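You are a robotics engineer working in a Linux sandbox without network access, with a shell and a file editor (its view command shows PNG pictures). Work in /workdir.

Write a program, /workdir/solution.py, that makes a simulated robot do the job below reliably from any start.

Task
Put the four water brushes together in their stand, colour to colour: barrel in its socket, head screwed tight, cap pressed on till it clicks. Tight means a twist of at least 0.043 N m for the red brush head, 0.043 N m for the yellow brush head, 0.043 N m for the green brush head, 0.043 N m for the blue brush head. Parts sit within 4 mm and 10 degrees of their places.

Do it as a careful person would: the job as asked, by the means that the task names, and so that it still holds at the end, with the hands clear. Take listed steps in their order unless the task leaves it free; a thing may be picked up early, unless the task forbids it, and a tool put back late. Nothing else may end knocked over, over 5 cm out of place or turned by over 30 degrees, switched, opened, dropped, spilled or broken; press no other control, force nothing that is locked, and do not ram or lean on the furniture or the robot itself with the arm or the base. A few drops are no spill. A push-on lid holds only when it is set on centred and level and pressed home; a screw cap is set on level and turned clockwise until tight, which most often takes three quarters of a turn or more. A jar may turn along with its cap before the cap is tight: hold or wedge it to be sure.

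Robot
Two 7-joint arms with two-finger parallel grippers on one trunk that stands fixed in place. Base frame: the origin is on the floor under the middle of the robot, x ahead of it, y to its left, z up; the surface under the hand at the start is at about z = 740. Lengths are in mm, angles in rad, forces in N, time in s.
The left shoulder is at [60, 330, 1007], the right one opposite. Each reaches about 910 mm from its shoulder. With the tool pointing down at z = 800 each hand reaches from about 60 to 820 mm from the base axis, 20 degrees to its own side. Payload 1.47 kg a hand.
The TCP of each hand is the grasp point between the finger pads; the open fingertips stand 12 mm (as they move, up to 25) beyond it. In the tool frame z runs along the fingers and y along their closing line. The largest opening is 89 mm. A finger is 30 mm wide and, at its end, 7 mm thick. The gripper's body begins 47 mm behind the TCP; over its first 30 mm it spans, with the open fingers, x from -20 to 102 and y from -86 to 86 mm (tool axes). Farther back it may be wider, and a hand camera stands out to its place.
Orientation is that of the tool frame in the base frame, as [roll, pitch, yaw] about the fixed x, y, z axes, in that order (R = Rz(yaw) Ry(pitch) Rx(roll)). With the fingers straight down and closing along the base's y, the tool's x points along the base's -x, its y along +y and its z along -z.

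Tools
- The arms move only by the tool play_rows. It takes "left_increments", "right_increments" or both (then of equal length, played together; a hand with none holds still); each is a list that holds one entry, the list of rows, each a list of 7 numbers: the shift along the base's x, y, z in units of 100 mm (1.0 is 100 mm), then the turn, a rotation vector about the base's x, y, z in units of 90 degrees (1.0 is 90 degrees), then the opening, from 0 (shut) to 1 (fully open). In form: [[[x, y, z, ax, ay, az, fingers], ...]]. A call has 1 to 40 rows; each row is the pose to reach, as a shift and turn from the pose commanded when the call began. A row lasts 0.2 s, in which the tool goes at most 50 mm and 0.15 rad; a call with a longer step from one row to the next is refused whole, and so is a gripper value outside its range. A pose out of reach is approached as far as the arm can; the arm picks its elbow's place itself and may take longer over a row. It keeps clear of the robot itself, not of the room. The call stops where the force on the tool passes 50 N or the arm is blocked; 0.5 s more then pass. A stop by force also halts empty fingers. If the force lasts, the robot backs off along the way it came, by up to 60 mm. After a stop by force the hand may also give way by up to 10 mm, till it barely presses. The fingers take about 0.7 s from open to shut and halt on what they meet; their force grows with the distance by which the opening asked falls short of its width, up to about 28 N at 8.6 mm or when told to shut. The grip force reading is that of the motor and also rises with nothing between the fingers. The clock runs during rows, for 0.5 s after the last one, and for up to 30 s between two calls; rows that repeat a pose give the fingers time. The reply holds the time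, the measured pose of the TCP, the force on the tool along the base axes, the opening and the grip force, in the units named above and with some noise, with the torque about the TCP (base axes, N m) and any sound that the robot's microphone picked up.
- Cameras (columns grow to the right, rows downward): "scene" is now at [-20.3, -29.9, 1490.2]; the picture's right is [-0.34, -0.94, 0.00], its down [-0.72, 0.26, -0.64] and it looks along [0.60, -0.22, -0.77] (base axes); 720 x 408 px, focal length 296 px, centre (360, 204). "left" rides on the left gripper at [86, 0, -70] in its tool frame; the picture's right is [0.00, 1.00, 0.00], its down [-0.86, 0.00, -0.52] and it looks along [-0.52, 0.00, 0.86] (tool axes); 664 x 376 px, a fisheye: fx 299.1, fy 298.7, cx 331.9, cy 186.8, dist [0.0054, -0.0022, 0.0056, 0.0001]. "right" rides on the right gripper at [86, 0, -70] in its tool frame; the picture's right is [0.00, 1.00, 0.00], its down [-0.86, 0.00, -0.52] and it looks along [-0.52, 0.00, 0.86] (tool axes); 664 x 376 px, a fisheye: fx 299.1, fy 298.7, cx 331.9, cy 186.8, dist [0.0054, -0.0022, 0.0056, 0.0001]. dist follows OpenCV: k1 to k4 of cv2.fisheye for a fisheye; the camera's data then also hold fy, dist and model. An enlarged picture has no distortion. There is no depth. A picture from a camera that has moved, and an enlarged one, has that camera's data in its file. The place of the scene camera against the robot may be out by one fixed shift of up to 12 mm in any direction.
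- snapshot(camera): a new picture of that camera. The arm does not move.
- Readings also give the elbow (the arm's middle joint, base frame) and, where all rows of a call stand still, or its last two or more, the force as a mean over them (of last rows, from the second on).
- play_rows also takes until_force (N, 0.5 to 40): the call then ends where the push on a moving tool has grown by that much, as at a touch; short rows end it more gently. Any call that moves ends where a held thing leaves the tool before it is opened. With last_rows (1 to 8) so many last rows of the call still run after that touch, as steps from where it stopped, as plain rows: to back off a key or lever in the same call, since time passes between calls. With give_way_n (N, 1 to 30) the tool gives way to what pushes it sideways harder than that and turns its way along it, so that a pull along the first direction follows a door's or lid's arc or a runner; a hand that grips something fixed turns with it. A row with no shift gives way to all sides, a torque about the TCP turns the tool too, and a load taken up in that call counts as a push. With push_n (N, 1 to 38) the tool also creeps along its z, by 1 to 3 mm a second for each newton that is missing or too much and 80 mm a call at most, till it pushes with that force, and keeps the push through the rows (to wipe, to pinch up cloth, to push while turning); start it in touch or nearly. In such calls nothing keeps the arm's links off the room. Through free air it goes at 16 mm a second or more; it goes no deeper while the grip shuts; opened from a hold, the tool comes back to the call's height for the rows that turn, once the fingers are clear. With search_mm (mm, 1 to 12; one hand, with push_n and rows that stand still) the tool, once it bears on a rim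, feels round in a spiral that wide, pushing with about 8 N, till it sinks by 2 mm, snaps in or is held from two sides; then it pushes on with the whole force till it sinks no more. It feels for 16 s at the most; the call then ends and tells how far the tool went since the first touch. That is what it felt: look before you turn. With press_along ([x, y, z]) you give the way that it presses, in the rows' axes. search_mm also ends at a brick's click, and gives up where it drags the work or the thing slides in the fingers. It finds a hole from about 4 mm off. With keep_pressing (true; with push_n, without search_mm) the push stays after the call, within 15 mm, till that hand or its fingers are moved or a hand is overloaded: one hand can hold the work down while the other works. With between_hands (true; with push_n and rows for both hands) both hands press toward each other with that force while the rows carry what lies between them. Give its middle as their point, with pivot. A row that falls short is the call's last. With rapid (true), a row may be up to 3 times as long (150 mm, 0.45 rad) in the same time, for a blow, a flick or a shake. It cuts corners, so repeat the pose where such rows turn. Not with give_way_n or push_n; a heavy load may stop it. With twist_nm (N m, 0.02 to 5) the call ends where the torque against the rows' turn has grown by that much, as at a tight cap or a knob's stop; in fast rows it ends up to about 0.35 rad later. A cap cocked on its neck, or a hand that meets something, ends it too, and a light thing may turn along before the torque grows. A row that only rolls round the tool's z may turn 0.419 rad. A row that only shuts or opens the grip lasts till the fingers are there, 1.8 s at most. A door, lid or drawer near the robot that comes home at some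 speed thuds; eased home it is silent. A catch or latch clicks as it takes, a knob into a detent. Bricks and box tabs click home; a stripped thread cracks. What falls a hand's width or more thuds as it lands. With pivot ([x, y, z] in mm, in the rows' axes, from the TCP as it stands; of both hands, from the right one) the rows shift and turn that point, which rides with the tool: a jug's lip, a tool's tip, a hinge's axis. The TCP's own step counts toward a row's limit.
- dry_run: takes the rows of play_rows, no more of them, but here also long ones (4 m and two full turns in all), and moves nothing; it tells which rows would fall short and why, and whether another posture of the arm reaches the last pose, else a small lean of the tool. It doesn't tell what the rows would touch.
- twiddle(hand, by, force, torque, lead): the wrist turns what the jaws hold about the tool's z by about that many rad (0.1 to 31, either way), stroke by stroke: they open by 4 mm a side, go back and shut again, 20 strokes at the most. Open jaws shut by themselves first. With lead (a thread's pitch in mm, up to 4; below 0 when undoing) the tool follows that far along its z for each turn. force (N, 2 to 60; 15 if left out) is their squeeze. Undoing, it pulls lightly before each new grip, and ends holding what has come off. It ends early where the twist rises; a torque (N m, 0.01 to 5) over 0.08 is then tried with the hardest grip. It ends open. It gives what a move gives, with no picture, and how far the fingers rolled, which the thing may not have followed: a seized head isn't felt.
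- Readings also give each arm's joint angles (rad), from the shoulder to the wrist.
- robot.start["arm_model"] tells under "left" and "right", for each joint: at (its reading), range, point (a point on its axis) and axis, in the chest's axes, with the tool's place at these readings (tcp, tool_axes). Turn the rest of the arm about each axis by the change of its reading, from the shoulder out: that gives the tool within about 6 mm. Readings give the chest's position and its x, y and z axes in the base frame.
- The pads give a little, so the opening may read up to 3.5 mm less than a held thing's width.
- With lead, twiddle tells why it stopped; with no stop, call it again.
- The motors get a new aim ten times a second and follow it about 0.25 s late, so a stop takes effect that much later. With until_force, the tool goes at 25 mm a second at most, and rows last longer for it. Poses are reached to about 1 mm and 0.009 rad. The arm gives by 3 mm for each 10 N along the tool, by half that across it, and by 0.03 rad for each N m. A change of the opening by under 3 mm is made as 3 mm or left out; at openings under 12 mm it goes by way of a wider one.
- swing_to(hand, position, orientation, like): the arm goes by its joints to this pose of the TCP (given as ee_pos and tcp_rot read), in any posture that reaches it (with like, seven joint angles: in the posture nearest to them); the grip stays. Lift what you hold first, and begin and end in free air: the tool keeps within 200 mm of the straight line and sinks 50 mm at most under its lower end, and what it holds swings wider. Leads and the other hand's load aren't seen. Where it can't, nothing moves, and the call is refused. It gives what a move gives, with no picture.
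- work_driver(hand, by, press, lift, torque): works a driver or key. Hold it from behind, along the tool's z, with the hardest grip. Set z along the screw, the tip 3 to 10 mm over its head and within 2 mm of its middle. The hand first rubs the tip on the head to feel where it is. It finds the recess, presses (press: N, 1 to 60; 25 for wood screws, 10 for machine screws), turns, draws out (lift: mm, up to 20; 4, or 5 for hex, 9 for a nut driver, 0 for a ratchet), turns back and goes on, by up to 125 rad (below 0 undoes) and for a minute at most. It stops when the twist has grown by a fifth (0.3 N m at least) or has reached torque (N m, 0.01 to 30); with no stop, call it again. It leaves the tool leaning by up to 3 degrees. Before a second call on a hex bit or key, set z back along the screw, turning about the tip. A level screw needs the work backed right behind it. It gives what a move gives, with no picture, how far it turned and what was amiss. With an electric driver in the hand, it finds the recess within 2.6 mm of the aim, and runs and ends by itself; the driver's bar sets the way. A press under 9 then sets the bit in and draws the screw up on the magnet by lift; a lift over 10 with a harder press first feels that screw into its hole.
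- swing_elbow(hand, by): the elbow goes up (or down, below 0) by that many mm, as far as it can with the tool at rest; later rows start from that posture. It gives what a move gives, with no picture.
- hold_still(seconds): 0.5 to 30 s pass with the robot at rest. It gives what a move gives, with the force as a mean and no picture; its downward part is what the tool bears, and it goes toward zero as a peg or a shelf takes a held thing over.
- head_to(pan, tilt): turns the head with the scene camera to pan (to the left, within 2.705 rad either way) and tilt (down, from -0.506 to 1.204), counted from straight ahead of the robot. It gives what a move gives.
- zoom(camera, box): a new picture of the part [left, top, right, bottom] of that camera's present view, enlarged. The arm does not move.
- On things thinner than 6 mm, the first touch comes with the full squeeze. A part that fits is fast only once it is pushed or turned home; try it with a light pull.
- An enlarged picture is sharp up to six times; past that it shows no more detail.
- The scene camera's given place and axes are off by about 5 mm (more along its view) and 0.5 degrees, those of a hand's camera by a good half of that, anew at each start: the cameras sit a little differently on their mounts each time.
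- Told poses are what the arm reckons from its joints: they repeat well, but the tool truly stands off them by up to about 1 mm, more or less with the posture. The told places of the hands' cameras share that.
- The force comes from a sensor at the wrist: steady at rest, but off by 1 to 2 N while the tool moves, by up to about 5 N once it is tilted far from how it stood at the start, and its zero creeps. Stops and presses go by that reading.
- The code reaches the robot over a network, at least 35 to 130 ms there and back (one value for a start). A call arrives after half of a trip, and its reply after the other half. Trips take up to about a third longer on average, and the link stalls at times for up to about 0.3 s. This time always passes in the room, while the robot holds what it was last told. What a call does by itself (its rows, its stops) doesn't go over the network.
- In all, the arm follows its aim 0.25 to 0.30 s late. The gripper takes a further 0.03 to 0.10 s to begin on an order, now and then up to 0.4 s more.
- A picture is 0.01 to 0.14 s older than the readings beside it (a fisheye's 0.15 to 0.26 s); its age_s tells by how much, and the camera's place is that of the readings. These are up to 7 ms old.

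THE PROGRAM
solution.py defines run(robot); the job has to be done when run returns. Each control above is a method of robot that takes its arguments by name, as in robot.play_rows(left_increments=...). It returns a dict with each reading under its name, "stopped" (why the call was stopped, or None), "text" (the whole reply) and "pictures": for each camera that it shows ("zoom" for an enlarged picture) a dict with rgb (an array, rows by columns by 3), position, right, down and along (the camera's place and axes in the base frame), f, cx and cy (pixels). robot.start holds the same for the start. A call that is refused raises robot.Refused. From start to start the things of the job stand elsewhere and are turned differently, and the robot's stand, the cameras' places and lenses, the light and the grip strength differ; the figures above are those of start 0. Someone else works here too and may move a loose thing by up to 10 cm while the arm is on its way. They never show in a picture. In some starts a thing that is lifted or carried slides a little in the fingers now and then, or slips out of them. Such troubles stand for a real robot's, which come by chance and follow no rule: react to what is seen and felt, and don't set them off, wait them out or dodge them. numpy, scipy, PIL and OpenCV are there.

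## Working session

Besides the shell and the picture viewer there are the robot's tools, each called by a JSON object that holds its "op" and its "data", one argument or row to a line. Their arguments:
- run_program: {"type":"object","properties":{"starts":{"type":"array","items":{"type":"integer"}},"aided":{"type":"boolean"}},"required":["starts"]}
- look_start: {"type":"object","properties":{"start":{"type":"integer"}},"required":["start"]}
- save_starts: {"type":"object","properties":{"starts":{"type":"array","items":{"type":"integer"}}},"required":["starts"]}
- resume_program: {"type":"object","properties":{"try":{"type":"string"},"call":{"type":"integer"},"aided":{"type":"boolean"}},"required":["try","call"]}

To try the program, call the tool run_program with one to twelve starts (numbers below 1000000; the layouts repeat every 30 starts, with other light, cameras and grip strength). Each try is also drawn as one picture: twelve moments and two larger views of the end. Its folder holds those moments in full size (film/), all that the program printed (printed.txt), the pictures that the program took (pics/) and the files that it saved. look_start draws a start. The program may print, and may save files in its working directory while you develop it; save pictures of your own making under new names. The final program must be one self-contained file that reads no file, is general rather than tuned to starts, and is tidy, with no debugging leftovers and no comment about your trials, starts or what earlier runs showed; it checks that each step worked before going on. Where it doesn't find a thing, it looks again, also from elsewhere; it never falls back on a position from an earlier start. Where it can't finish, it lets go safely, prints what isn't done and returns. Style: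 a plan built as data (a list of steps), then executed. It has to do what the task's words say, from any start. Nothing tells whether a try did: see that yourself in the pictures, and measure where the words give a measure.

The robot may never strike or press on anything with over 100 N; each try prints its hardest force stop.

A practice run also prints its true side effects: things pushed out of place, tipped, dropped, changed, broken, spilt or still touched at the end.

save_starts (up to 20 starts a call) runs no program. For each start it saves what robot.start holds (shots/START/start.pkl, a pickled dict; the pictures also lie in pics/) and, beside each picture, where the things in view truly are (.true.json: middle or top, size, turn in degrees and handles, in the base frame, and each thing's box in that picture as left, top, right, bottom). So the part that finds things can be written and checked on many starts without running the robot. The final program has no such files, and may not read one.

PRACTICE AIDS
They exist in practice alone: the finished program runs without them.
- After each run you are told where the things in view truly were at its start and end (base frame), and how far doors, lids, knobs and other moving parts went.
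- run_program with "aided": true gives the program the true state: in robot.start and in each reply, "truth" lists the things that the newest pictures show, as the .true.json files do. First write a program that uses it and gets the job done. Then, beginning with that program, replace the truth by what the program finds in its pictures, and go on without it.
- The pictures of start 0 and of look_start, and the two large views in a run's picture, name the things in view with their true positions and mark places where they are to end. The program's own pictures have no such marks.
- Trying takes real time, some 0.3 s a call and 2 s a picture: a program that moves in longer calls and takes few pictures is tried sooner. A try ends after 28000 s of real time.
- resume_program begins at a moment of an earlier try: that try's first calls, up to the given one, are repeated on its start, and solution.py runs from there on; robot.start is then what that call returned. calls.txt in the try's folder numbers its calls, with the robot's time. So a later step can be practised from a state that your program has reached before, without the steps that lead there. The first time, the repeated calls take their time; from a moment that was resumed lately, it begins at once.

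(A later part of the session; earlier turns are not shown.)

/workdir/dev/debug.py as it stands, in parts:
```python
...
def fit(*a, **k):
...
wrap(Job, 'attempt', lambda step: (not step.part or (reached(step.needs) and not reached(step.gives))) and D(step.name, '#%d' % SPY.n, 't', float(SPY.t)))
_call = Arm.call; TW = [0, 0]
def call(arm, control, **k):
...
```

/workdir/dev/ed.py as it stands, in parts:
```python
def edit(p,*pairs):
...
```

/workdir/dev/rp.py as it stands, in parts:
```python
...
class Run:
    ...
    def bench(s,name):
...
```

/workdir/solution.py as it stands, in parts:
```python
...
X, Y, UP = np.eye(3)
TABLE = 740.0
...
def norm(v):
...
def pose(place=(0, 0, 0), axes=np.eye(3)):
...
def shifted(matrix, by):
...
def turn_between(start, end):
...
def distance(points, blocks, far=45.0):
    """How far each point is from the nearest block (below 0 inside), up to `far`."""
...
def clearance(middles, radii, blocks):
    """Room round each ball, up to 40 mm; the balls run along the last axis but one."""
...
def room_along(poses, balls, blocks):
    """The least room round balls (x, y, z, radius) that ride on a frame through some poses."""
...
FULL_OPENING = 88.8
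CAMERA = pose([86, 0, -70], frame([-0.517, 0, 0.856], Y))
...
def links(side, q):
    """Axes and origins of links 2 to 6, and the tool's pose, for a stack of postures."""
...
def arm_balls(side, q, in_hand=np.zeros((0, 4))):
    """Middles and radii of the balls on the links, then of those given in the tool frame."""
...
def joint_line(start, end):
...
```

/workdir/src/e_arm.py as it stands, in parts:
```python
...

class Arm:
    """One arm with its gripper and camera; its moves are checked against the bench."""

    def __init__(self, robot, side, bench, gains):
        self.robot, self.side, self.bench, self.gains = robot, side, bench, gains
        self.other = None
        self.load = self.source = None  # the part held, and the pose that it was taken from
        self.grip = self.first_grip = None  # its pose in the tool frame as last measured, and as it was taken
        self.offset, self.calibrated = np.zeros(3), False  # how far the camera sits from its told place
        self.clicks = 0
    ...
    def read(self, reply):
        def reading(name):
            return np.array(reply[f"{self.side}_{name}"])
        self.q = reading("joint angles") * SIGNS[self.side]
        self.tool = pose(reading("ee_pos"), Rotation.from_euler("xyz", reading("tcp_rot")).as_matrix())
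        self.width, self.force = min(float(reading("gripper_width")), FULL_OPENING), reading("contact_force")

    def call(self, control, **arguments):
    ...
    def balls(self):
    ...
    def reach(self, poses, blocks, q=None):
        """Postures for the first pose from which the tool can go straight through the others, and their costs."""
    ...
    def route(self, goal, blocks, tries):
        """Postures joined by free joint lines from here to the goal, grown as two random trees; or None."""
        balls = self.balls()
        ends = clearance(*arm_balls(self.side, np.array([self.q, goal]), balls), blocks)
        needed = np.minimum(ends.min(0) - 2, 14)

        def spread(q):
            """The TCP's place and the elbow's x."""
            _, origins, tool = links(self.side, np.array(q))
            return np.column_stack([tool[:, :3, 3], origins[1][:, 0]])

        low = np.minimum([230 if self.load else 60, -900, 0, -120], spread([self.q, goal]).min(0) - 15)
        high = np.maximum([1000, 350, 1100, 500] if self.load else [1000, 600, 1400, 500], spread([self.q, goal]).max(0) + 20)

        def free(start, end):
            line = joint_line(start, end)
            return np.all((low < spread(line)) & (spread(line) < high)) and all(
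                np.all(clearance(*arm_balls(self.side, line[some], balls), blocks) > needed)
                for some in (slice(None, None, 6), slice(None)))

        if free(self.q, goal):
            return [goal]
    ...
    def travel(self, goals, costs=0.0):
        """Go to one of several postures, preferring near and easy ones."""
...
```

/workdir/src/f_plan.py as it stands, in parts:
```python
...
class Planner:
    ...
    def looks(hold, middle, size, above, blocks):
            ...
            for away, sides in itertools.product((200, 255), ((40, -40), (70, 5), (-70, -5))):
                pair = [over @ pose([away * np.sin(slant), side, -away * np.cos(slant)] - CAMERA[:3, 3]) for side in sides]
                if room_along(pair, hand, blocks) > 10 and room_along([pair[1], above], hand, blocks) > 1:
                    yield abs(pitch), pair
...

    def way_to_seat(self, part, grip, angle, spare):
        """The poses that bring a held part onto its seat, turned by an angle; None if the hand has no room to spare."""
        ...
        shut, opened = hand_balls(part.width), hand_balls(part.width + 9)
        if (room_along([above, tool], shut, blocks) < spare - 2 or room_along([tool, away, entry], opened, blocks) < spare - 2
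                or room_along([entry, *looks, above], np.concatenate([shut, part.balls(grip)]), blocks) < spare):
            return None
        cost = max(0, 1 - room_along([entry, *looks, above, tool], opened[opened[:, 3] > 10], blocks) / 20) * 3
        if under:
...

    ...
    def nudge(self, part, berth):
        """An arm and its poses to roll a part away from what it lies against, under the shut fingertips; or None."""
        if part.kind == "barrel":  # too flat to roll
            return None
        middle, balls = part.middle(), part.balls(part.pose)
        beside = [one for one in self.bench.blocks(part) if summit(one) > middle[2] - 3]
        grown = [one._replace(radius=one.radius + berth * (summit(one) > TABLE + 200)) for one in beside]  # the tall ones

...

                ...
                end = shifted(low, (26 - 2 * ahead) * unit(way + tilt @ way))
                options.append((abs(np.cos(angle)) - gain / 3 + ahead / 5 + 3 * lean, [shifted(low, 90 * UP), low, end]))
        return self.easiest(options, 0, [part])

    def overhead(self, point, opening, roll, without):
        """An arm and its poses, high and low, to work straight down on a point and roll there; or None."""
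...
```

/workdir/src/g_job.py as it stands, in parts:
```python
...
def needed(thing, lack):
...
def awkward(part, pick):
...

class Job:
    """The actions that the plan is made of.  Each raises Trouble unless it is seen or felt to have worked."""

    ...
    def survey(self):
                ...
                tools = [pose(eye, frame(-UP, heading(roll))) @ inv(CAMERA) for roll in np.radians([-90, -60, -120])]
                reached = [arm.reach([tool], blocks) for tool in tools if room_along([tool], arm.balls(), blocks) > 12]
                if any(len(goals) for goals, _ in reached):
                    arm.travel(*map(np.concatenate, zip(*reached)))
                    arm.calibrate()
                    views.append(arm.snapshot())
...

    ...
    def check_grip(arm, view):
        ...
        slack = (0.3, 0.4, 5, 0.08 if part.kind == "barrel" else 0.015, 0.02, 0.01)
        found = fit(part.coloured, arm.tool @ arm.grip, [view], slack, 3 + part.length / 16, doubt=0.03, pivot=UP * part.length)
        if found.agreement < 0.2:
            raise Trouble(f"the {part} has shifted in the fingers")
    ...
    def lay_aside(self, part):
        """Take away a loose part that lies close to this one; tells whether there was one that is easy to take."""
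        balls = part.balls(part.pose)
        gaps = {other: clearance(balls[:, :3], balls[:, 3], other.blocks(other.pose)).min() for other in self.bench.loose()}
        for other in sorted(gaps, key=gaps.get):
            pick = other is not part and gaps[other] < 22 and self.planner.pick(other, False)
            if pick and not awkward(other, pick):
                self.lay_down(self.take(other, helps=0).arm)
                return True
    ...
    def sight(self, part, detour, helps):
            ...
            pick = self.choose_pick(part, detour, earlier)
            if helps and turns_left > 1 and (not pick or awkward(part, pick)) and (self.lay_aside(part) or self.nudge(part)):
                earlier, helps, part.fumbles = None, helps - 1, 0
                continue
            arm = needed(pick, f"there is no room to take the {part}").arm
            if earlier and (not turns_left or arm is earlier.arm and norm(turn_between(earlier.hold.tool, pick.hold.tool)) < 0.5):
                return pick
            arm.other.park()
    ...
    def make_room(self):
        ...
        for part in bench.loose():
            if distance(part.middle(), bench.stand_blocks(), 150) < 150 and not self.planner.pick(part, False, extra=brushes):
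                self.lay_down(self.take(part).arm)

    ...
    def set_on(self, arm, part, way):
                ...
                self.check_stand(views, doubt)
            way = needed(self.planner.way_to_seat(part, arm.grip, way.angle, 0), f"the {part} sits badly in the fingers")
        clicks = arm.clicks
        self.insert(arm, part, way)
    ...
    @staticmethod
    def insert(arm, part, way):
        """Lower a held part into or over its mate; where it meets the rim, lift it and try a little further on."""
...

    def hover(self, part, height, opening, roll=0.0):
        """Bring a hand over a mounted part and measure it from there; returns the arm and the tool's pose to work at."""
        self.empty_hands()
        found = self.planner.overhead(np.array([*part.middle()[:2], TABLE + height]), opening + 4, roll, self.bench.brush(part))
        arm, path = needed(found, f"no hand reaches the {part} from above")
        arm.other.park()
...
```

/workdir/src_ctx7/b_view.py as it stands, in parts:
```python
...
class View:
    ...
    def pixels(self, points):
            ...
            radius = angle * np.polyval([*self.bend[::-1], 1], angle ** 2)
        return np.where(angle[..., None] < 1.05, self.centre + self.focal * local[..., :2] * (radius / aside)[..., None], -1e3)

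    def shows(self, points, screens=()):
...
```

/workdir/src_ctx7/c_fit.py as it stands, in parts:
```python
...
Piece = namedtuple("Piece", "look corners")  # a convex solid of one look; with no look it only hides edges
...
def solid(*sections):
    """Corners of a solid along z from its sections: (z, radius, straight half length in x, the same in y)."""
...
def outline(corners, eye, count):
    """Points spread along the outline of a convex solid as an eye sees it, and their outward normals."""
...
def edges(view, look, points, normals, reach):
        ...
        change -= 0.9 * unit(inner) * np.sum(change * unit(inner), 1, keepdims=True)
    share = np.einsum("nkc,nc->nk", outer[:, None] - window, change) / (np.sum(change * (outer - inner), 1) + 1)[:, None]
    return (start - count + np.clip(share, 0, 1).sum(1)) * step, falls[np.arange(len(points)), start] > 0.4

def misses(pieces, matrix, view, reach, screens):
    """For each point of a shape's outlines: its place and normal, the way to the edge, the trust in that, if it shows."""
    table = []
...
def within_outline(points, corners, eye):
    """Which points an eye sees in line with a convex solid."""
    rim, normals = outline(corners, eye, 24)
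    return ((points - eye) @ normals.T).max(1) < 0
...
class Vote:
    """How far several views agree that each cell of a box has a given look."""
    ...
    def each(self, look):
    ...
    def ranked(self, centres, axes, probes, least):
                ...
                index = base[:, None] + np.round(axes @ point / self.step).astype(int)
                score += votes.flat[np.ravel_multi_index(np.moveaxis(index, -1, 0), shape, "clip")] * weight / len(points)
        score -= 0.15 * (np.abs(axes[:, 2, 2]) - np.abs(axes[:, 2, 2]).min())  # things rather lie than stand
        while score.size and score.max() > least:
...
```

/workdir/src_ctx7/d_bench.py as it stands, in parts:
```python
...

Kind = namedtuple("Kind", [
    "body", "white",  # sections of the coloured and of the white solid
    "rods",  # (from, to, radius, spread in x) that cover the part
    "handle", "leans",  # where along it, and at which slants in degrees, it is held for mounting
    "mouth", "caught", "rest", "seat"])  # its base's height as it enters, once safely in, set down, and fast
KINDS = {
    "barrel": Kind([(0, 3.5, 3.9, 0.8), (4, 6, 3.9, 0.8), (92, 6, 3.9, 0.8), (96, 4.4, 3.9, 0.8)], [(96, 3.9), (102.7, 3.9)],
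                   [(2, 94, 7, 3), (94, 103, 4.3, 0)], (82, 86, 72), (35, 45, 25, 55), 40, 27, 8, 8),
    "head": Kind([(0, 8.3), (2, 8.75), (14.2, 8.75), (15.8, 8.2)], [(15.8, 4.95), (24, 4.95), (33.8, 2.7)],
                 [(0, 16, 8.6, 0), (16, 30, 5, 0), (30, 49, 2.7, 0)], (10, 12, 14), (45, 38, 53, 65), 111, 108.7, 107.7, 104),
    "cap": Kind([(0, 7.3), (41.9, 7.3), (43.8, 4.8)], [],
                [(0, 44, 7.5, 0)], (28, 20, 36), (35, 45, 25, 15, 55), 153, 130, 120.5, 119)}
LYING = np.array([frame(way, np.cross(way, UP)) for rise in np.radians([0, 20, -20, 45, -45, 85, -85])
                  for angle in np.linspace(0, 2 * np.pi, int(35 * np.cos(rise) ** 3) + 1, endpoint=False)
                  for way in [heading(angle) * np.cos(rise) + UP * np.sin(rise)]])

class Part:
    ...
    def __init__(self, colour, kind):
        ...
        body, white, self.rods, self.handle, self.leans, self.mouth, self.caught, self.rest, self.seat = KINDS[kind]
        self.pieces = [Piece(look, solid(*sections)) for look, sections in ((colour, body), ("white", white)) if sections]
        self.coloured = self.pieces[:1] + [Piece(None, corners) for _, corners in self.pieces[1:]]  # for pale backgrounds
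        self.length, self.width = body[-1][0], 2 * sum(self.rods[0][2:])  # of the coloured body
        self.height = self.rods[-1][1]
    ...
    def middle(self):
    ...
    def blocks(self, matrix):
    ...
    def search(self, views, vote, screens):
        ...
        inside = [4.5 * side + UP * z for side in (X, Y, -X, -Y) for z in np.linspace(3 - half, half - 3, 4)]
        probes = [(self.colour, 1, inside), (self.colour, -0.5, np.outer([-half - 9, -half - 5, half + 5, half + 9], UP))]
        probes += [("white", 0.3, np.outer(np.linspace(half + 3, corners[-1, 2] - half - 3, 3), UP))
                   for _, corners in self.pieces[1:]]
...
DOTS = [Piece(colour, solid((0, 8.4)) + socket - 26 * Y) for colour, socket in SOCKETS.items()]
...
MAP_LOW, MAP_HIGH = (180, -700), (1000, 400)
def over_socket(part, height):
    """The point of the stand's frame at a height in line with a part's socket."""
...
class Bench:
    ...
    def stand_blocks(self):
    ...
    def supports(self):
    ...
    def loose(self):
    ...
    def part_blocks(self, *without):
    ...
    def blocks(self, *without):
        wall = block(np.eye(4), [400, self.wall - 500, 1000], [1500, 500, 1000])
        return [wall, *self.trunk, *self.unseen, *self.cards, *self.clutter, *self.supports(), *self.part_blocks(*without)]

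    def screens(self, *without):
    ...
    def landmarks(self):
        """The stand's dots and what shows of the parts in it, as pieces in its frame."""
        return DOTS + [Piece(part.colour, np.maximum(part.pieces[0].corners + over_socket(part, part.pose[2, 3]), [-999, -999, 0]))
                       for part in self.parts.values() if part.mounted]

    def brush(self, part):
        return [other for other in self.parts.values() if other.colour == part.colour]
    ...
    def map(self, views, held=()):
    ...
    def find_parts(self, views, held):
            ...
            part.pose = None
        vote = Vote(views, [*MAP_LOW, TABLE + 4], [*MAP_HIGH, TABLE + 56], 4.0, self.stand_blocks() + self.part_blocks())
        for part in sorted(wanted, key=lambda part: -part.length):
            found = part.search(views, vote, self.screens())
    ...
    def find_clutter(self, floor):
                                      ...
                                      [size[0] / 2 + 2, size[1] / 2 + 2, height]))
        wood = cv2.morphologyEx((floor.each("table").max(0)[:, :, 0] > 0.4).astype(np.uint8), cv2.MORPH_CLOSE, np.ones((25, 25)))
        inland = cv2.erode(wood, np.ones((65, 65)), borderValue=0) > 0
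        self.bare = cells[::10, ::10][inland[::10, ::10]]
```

```bash
cd /workdir; python3 - <<'E'
import sys; sys.path.insert(0,'dev')
from ed import edit
edit('src/b_view.py','''        return np.where(angle[..., None] < 1.05, self.centre + self.focal * local[..., :2] * (radius / aside)[..., None], -1e3)
''','''        pixels = self.centre + self.focal * local[..., :2] * (radius / aside)[..., None]
        return np.where(angle[..., None] < 1.05, pixels, -1e3)
''')
edit('src/c_fit.py','''    share = np.einsum("nkc,nc->nk", outer[:, None] - window, change) / (np.sum(change * (outer - inner), 1) + 1)[:, None]
''','''    whole = np.sum(change * (outer - inner), 1, keepdims=True) + 1
    share = np.einsum("nkc,nc->nk", outer[:, None] - window, change) / whole
''','''"""For each point of a shape's outlines: its place and normal, the way to the edge, the trust in that, if it shows."""''',
'''"""For each point of a shape's outlines: place, normal, way to the edge, trust in that, and whether it shows."""''',
'''                score += votes.flat[np.ravel_multi_index(np.moveaxis(index, -1, 0), shape, "clip")] * weight / len(points)
''','''                index = np.ravel_multi_index(np.moveaxis(index, -1, 0), shape, "clip")
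                score += votes.flat[index] * weight / len(points)
''','    rim, normals = outline(corners, eye, 24)','    _, normals = outline(corners, eye, 24)')
edit('src/d_bench.py',('Kind = namedtuple("Kind"','LYING = '),'''Kind = namedtuple("Kind", [
    "body", "white",  # sections of the coloured and of the white solid
    "rods",  # (from, to, radius, spread in x) that cover the part
    "handle", "leans",  # where along it, and at which slants in degrees, it is held for mounting
    "mouth", "caught", "rest", "seat"])  # its base over the table as it enters, once safely in, set down, and fast
KINDS = {
    "barrel": Kind(body=[(0, 3.5, 3.9, 0.8), (4, 6, 3.9, 0.8), (92, 6, 3.9, 0.8), (96, 4.4, 3.9, 0.8)],
                   white=[(96, 3.9), (102.7, 3.9)], rods=[(2, 94, 7, 3), (94, 103, 4.3, 0)],
                   handle=(82, 86, 72), leans=(35, 45, 25, 55), mouth=40, caught=27, rest=8, seat=8),
    "head": Kind(body=[(0, 8.3), (2, 8.75), (14.2, 8.75), (15.8, 8.2)], white=[(15.8, 4.95), (24, 4.95), (33.8, 2.7)],
                 rods=[(0, 16, 8.6, 0), (16, 30, 5, 0), (30, 49, 2.7, 0)],
                 handle=(10, 12, 14), leans=(45, 38, 53, 65), mouth=111, caught=108.7, rest=107.7, seat=104),
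    "cap": Kind(body=[(0, 7.3), (41.9, 7.3), (43.8, 4.8)], white=[], rods=[(0, 44, 7.5, 0)],
                handle=(28, 20, 36), leans=(35, 45, 25, 15, 55), mouth=153, caught=130, rest=120.5, seat=119)}
''',
('        self.pieces = [Piece(look, solid(*sections))','        self.length, self.width'),
'''        self.pieces = [Piece(colour, solid(*body))] + ([Piece("white", solid(*white))] if white else [])
        self.coloured = self.pieces[:1] + [Piece(None, corners) for _, corners in self.pieces[1:]]  # for pale grounds
''',
'''        probes = [(self.colour, 1, inside), (self.colour, -0.5, np.outer([-half - 9, -half - 5, half + 5, half + 9], UP))]
''','''        beyond = np.outer([-half - 9, -half - 5, half + 5, half + 9], UP)
        probes = [(self.colour, 1, inside), (self.colour, -0.5, beyond)]
''',
'''        return [wall, *self.trunk, *self.unseen, *self.cards, *self.clutter, *self.supports(), *self.part_blocks(*without)]
''','''        fixed = [wall, *self.trunk, *self.unseen, *self.cards, *self.clutter, *self.supports()]
        return fixed + self.part_blocks(*without)
''',
('        return DOTS + [Piece(part.colour, np.maximum','    def brush(self'),
'''        standing = [(part.colour, part.pieces[0].corners + over_socket(part, part.pose[2, 3]))
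                    for part in self.parts.values() if part.mounted]
        return DOTS + [Piece(colour, np.maximum(corners, [-np.inf, -np.inf, 0])) for colour, corners in standing]

''',
'''        vote = Vote(views, [*MAP_LOW, TABLE + 4], [*MAP_HIGH, TABLE + 56], 4.0, self.stand_blocks() + self.part_blocks())
''','''        screens = self.stand_blocks() + self.part_blocks()
        vote = Vote(views, [*MAP_LOW, TABLE + 4], [*MAP_HIGH, TABLE + 56], 4.0, screens)
''',
'''        wood = cv2.morphologyEx((floor.each("table").max(0)[:, :, 0] > 0.4).astype(np.uint8), cv2.MORPH_CLOSE, np.ones((25, 25)))
''','''        wood = (floor.each("table").max(0)[:, :, 0] > 0.4).astype(np.uint8)
        wood = cv2.morphologyEx(wood, cv2.MORPH_CLOSE, np.ones((25, 25)))
''')
edit('src/e_arm.py',('        balls = self.balls()\n        ends = clearance','        if free(self.q, goal):'),
'''        balls, ends = self.balls(), np.array([self.q, goal])

        def room(q):
            return clearance(*arm_balls(self.side, q, balls), blocks)

        def whereabouts(q):
            """The TCP's place and the elbow's x."""
            _, origins, tool = links(self.side, q)
            return np.column_stack([tool[:, :3, 3], origins[1][:, 0]])

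        low, high = LOADED_RANGE if self.load else EMPTY_RANGE
        low, high = np.minimum(low, whereabouts(ends).min(0) - 15), np.maximum(high, whereabouts(ends).max(0) + 20)
        least = np.minimum(room(ends).min(0) - 2, 14)

        def free(start, end):
            line = joint_line(start, end)
            places = whereabouts(line)
            return (np.all((low < places) & (places < high))
                    and np.all(room(line[::6]) > least) and np.all(room(line) > least))

''','''class Arm:
''','''# Bounds on the TCP's x, y, z and on the elbow's x while an arm travels.
EMPTY_RANGE = (60, -900, 0, -120), (1000, 600, 1400, 500)
LOADED_RANGE = (230, -900, 0, -120), (1000, 350, 1100, 500)


class Arm:
''','''        self.width, self.force = min(float(reading("gripper_width")), FULL_OPENING), reading("contact_force")
''','''        self.width = min(float(reading("gripper_width")), FULL_OPENING)
''')
edit('src/f_plan.py','''                pair = [over @ pose([away * np.sin(slant), side, -away * np.cos(slant)] - CAMERA[:3, 3]) for side in sides]
''','''                eye = away * np.array([np.sin(slant), 0, -np.cos(slant)])
                pair = [over @ pose(eye + side * Y - CAMERA[:3, 3]) for side in sides]
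''',
'''        if (room_along([above, tool], shut, blocks) < spare - 2 or room_along([tool, away, entry], opened, blocks) < spare - 2
''','''        if (room_along([above, tool], shut, blocks) < spare - 2
                or room_along([tool, away, entry], opened, blocks) < spare - 2
''',
'''under the shut fingertips; or None."""
        if part.kind''','''under the shut fingertips; or None.

        Tall things count as nearer by `berth`, since the hand needs room beside them.
        """
        if part.kind''',' for one in beside]  # the tall ones',' for one in beside]',
'''                options.append((abs(np.cos(angle)) - gain / 3 + ahead / 5 + 3 * lean, [shifted(low, 90 * UP), low, end]))
''','''                cost = abs(np.cos(angle)) - gain / 3 + ahead / 5 + 3 * lean
                options.append((cost, [shifted(low, 90 * UP), low, end]))
''')
edit('src/g_job.py','''        found = fit(part.coloured, arm.tool @ arm.grip, [view], slack, 3 + part.length / 16, doubt=0.03, pivot=UP * part.length)
''','''        reach = 3 + part.length / 16
        found = fit(part.coloured, arm.tool @ arm.grip, [view], slack, reach, doubt=0.03, pivot=UP * part.length)
''',
'''        gaps = {other: clearance(balls[:, :3], balls[:, 3], other.blocks(other.pose)).min() for other in self.bench.loose()}
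        for other in sorted(gaps, key=gaps.get):
            pick = other is not part and gaps[other] < 22 and self.planner.pick(other, False)
''','''        gaps = {other: clearance(balls[:, :3], balls[:, 3], other.blocks(other.pose)).min()
                for other in self.bench.loose() if other is not part}
        for other in sorted(gaps, key=gaps.get):
            pick = gaps[other] < 22 and self.planner.pick(other, False)
''',
'''            if helps and turns_left > 1 and (not pick or awkward(part, pick)) and (self.lay_aside(part) or self.nudge(part)):
''','''            hemmed_in = not pick or awkward(part, pick)
            if hemmed_in and helps and turns_left > 1 and (self.lay_aside(part) or self.nudge(part)):
''',
'''            if earlier and (not turns_left or arm is earlier.arm and norm(turn_between(earlier.hold.tool, pick.hold.tool)) < 0.5):
''','''            if earlier and (not turns_left or alike(earlier, pick)):
''',
'''class Job:
''','''def alike(pick, other):
    return pick.arm is other.arm and norm(turn_between(pick.hold.tool, other.hold.tool)) < 0.5


class Job:
''',
'''            if distance(part.middle(), bench.stand_blocks(), 150) < 150 and not self.planner.pick(part, False, extra=brushes):
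''','''            near = distance(part.middle(), bench.stand_blocks(), 150) < 150
            if near and not self.planner.pick(part, False, extra=brushes):
''',
'''            way = needed(self.planner.way_to_seat(part, arm.grip, way.angle, 0), f"the {part} sits badly in the fingers")
''','''            way = self.planner.way_to_seat(part, arm.grip, way.angle, 0)
            needed(way, f"the {part} sits badly in the fingers")
''',
'''"""Bring a hand over a mounted part and measure it from there; returns the arm and the tool's pose to work at."""''',
'''"""Bring a hand over a mounted part and measure it from there; returns the arm and the pose to work at."""''',
'''        found = self.planner.overhead(np.array([*part.middle()[:2], TABLE + height]), opening + 4, roll, self.bench.brush(part))
''','''        point = np.array([*part.middle()[:2], TABLE + height])
        found = self.planner.overhead(point, opening + 4, roll, self.bench.brush(part))
''',
'''                reached = [arm.reach([tool], blocks) for tool in tools if room_along([tool], arm.balls(), blocks) > 12]
                if any(len(goals) for goals, _ in reached):
                    arm.travel(*map(np.concatenate, zip(*reached)))
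''','''                options = [arm.reach([tool], blocks) for tool in tools if room_along([tool], arm.balls(), blocks) > 12]
                if any(len(goals) for goals, _ in options):
                    arm.travel(*map(np.concatenate, zip(*options)))
''')
s=open('src/g_job.py').read(); i=s.index('    def insert'); j=s.index('    def hover')
import re
s=s[:i]+re.sub(r'(?<!the )\brim\b','brink',s[i:j])+s[j:]; open('src/g_job.py','w').write(s)
edit('dev/debug.py','''_call = Arm.call;''','''_read = Arm.read
def read(arm, reply): _read(arm, reply); arm.force = np.array(reply[arm.side + '_contact_force'])
Arm.read = read
_call = Arm.call;''')
E
grep -n '.\{121,\}' src/*.py; sed -n '/def insert/,/def hover/p' src/g_job.py; cat src/*.py dev/debug.py > solution.py; python3 -c "import solution"
```

```text
    def insert(arm, part, way):
        """Lower a held part into or over its mate; where it meets the rim, lift it and try a little further on."""
        travel, base = part.mouth - part.rest, arm.grip[:3, 3]
        step, pace = (1.5, 0.7) if travel < 5 else (3.0, 2.0)
        brink = shifted(way.tool, travel * UP)
        if travel < 5:  # too short a way in to be told from the pictures, so feel for the rim's height first
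            beside = shifted(brink, 4.5 * way.side)
            arm.move(shifted(beside, 5 * UP), 0.8, base)
            if arm.feel_to(shifted(beside, -6 * UP), 3.0, pace):
                raise Trouble(f"there is nothing under the {part}")
            brink[2, 3] = arm.tool[2, 3]
            arm.move(shifted(beside, 5 * UP))
        for back, side in GROPING:
            high = shifted(brink, step * (back * way.back + side * way.side) + 2.2 * UP)
            low = shifted(high, -UP * (travel + (3.2 if travel < 5 else 1.8)))
            arm.move(high, 0.5, base)
            if not arm.feel_to(low, 3.0, pace) and 0.6 < brink[2, 3] - arm.tool[2, 3] < travel - 0.8:
                arm.feel_to(shifted(low, -4 * UP * (travel < 5)), 6.0, pace)
            if brink[2, 3] - arm.tool[2, 3] > part.mouth - part.caught:
                return
            arm.move(high)
        raise Trouble(f"the {part} would not go on")

    def hover(self, part, height, opening, roll=0.0):
```

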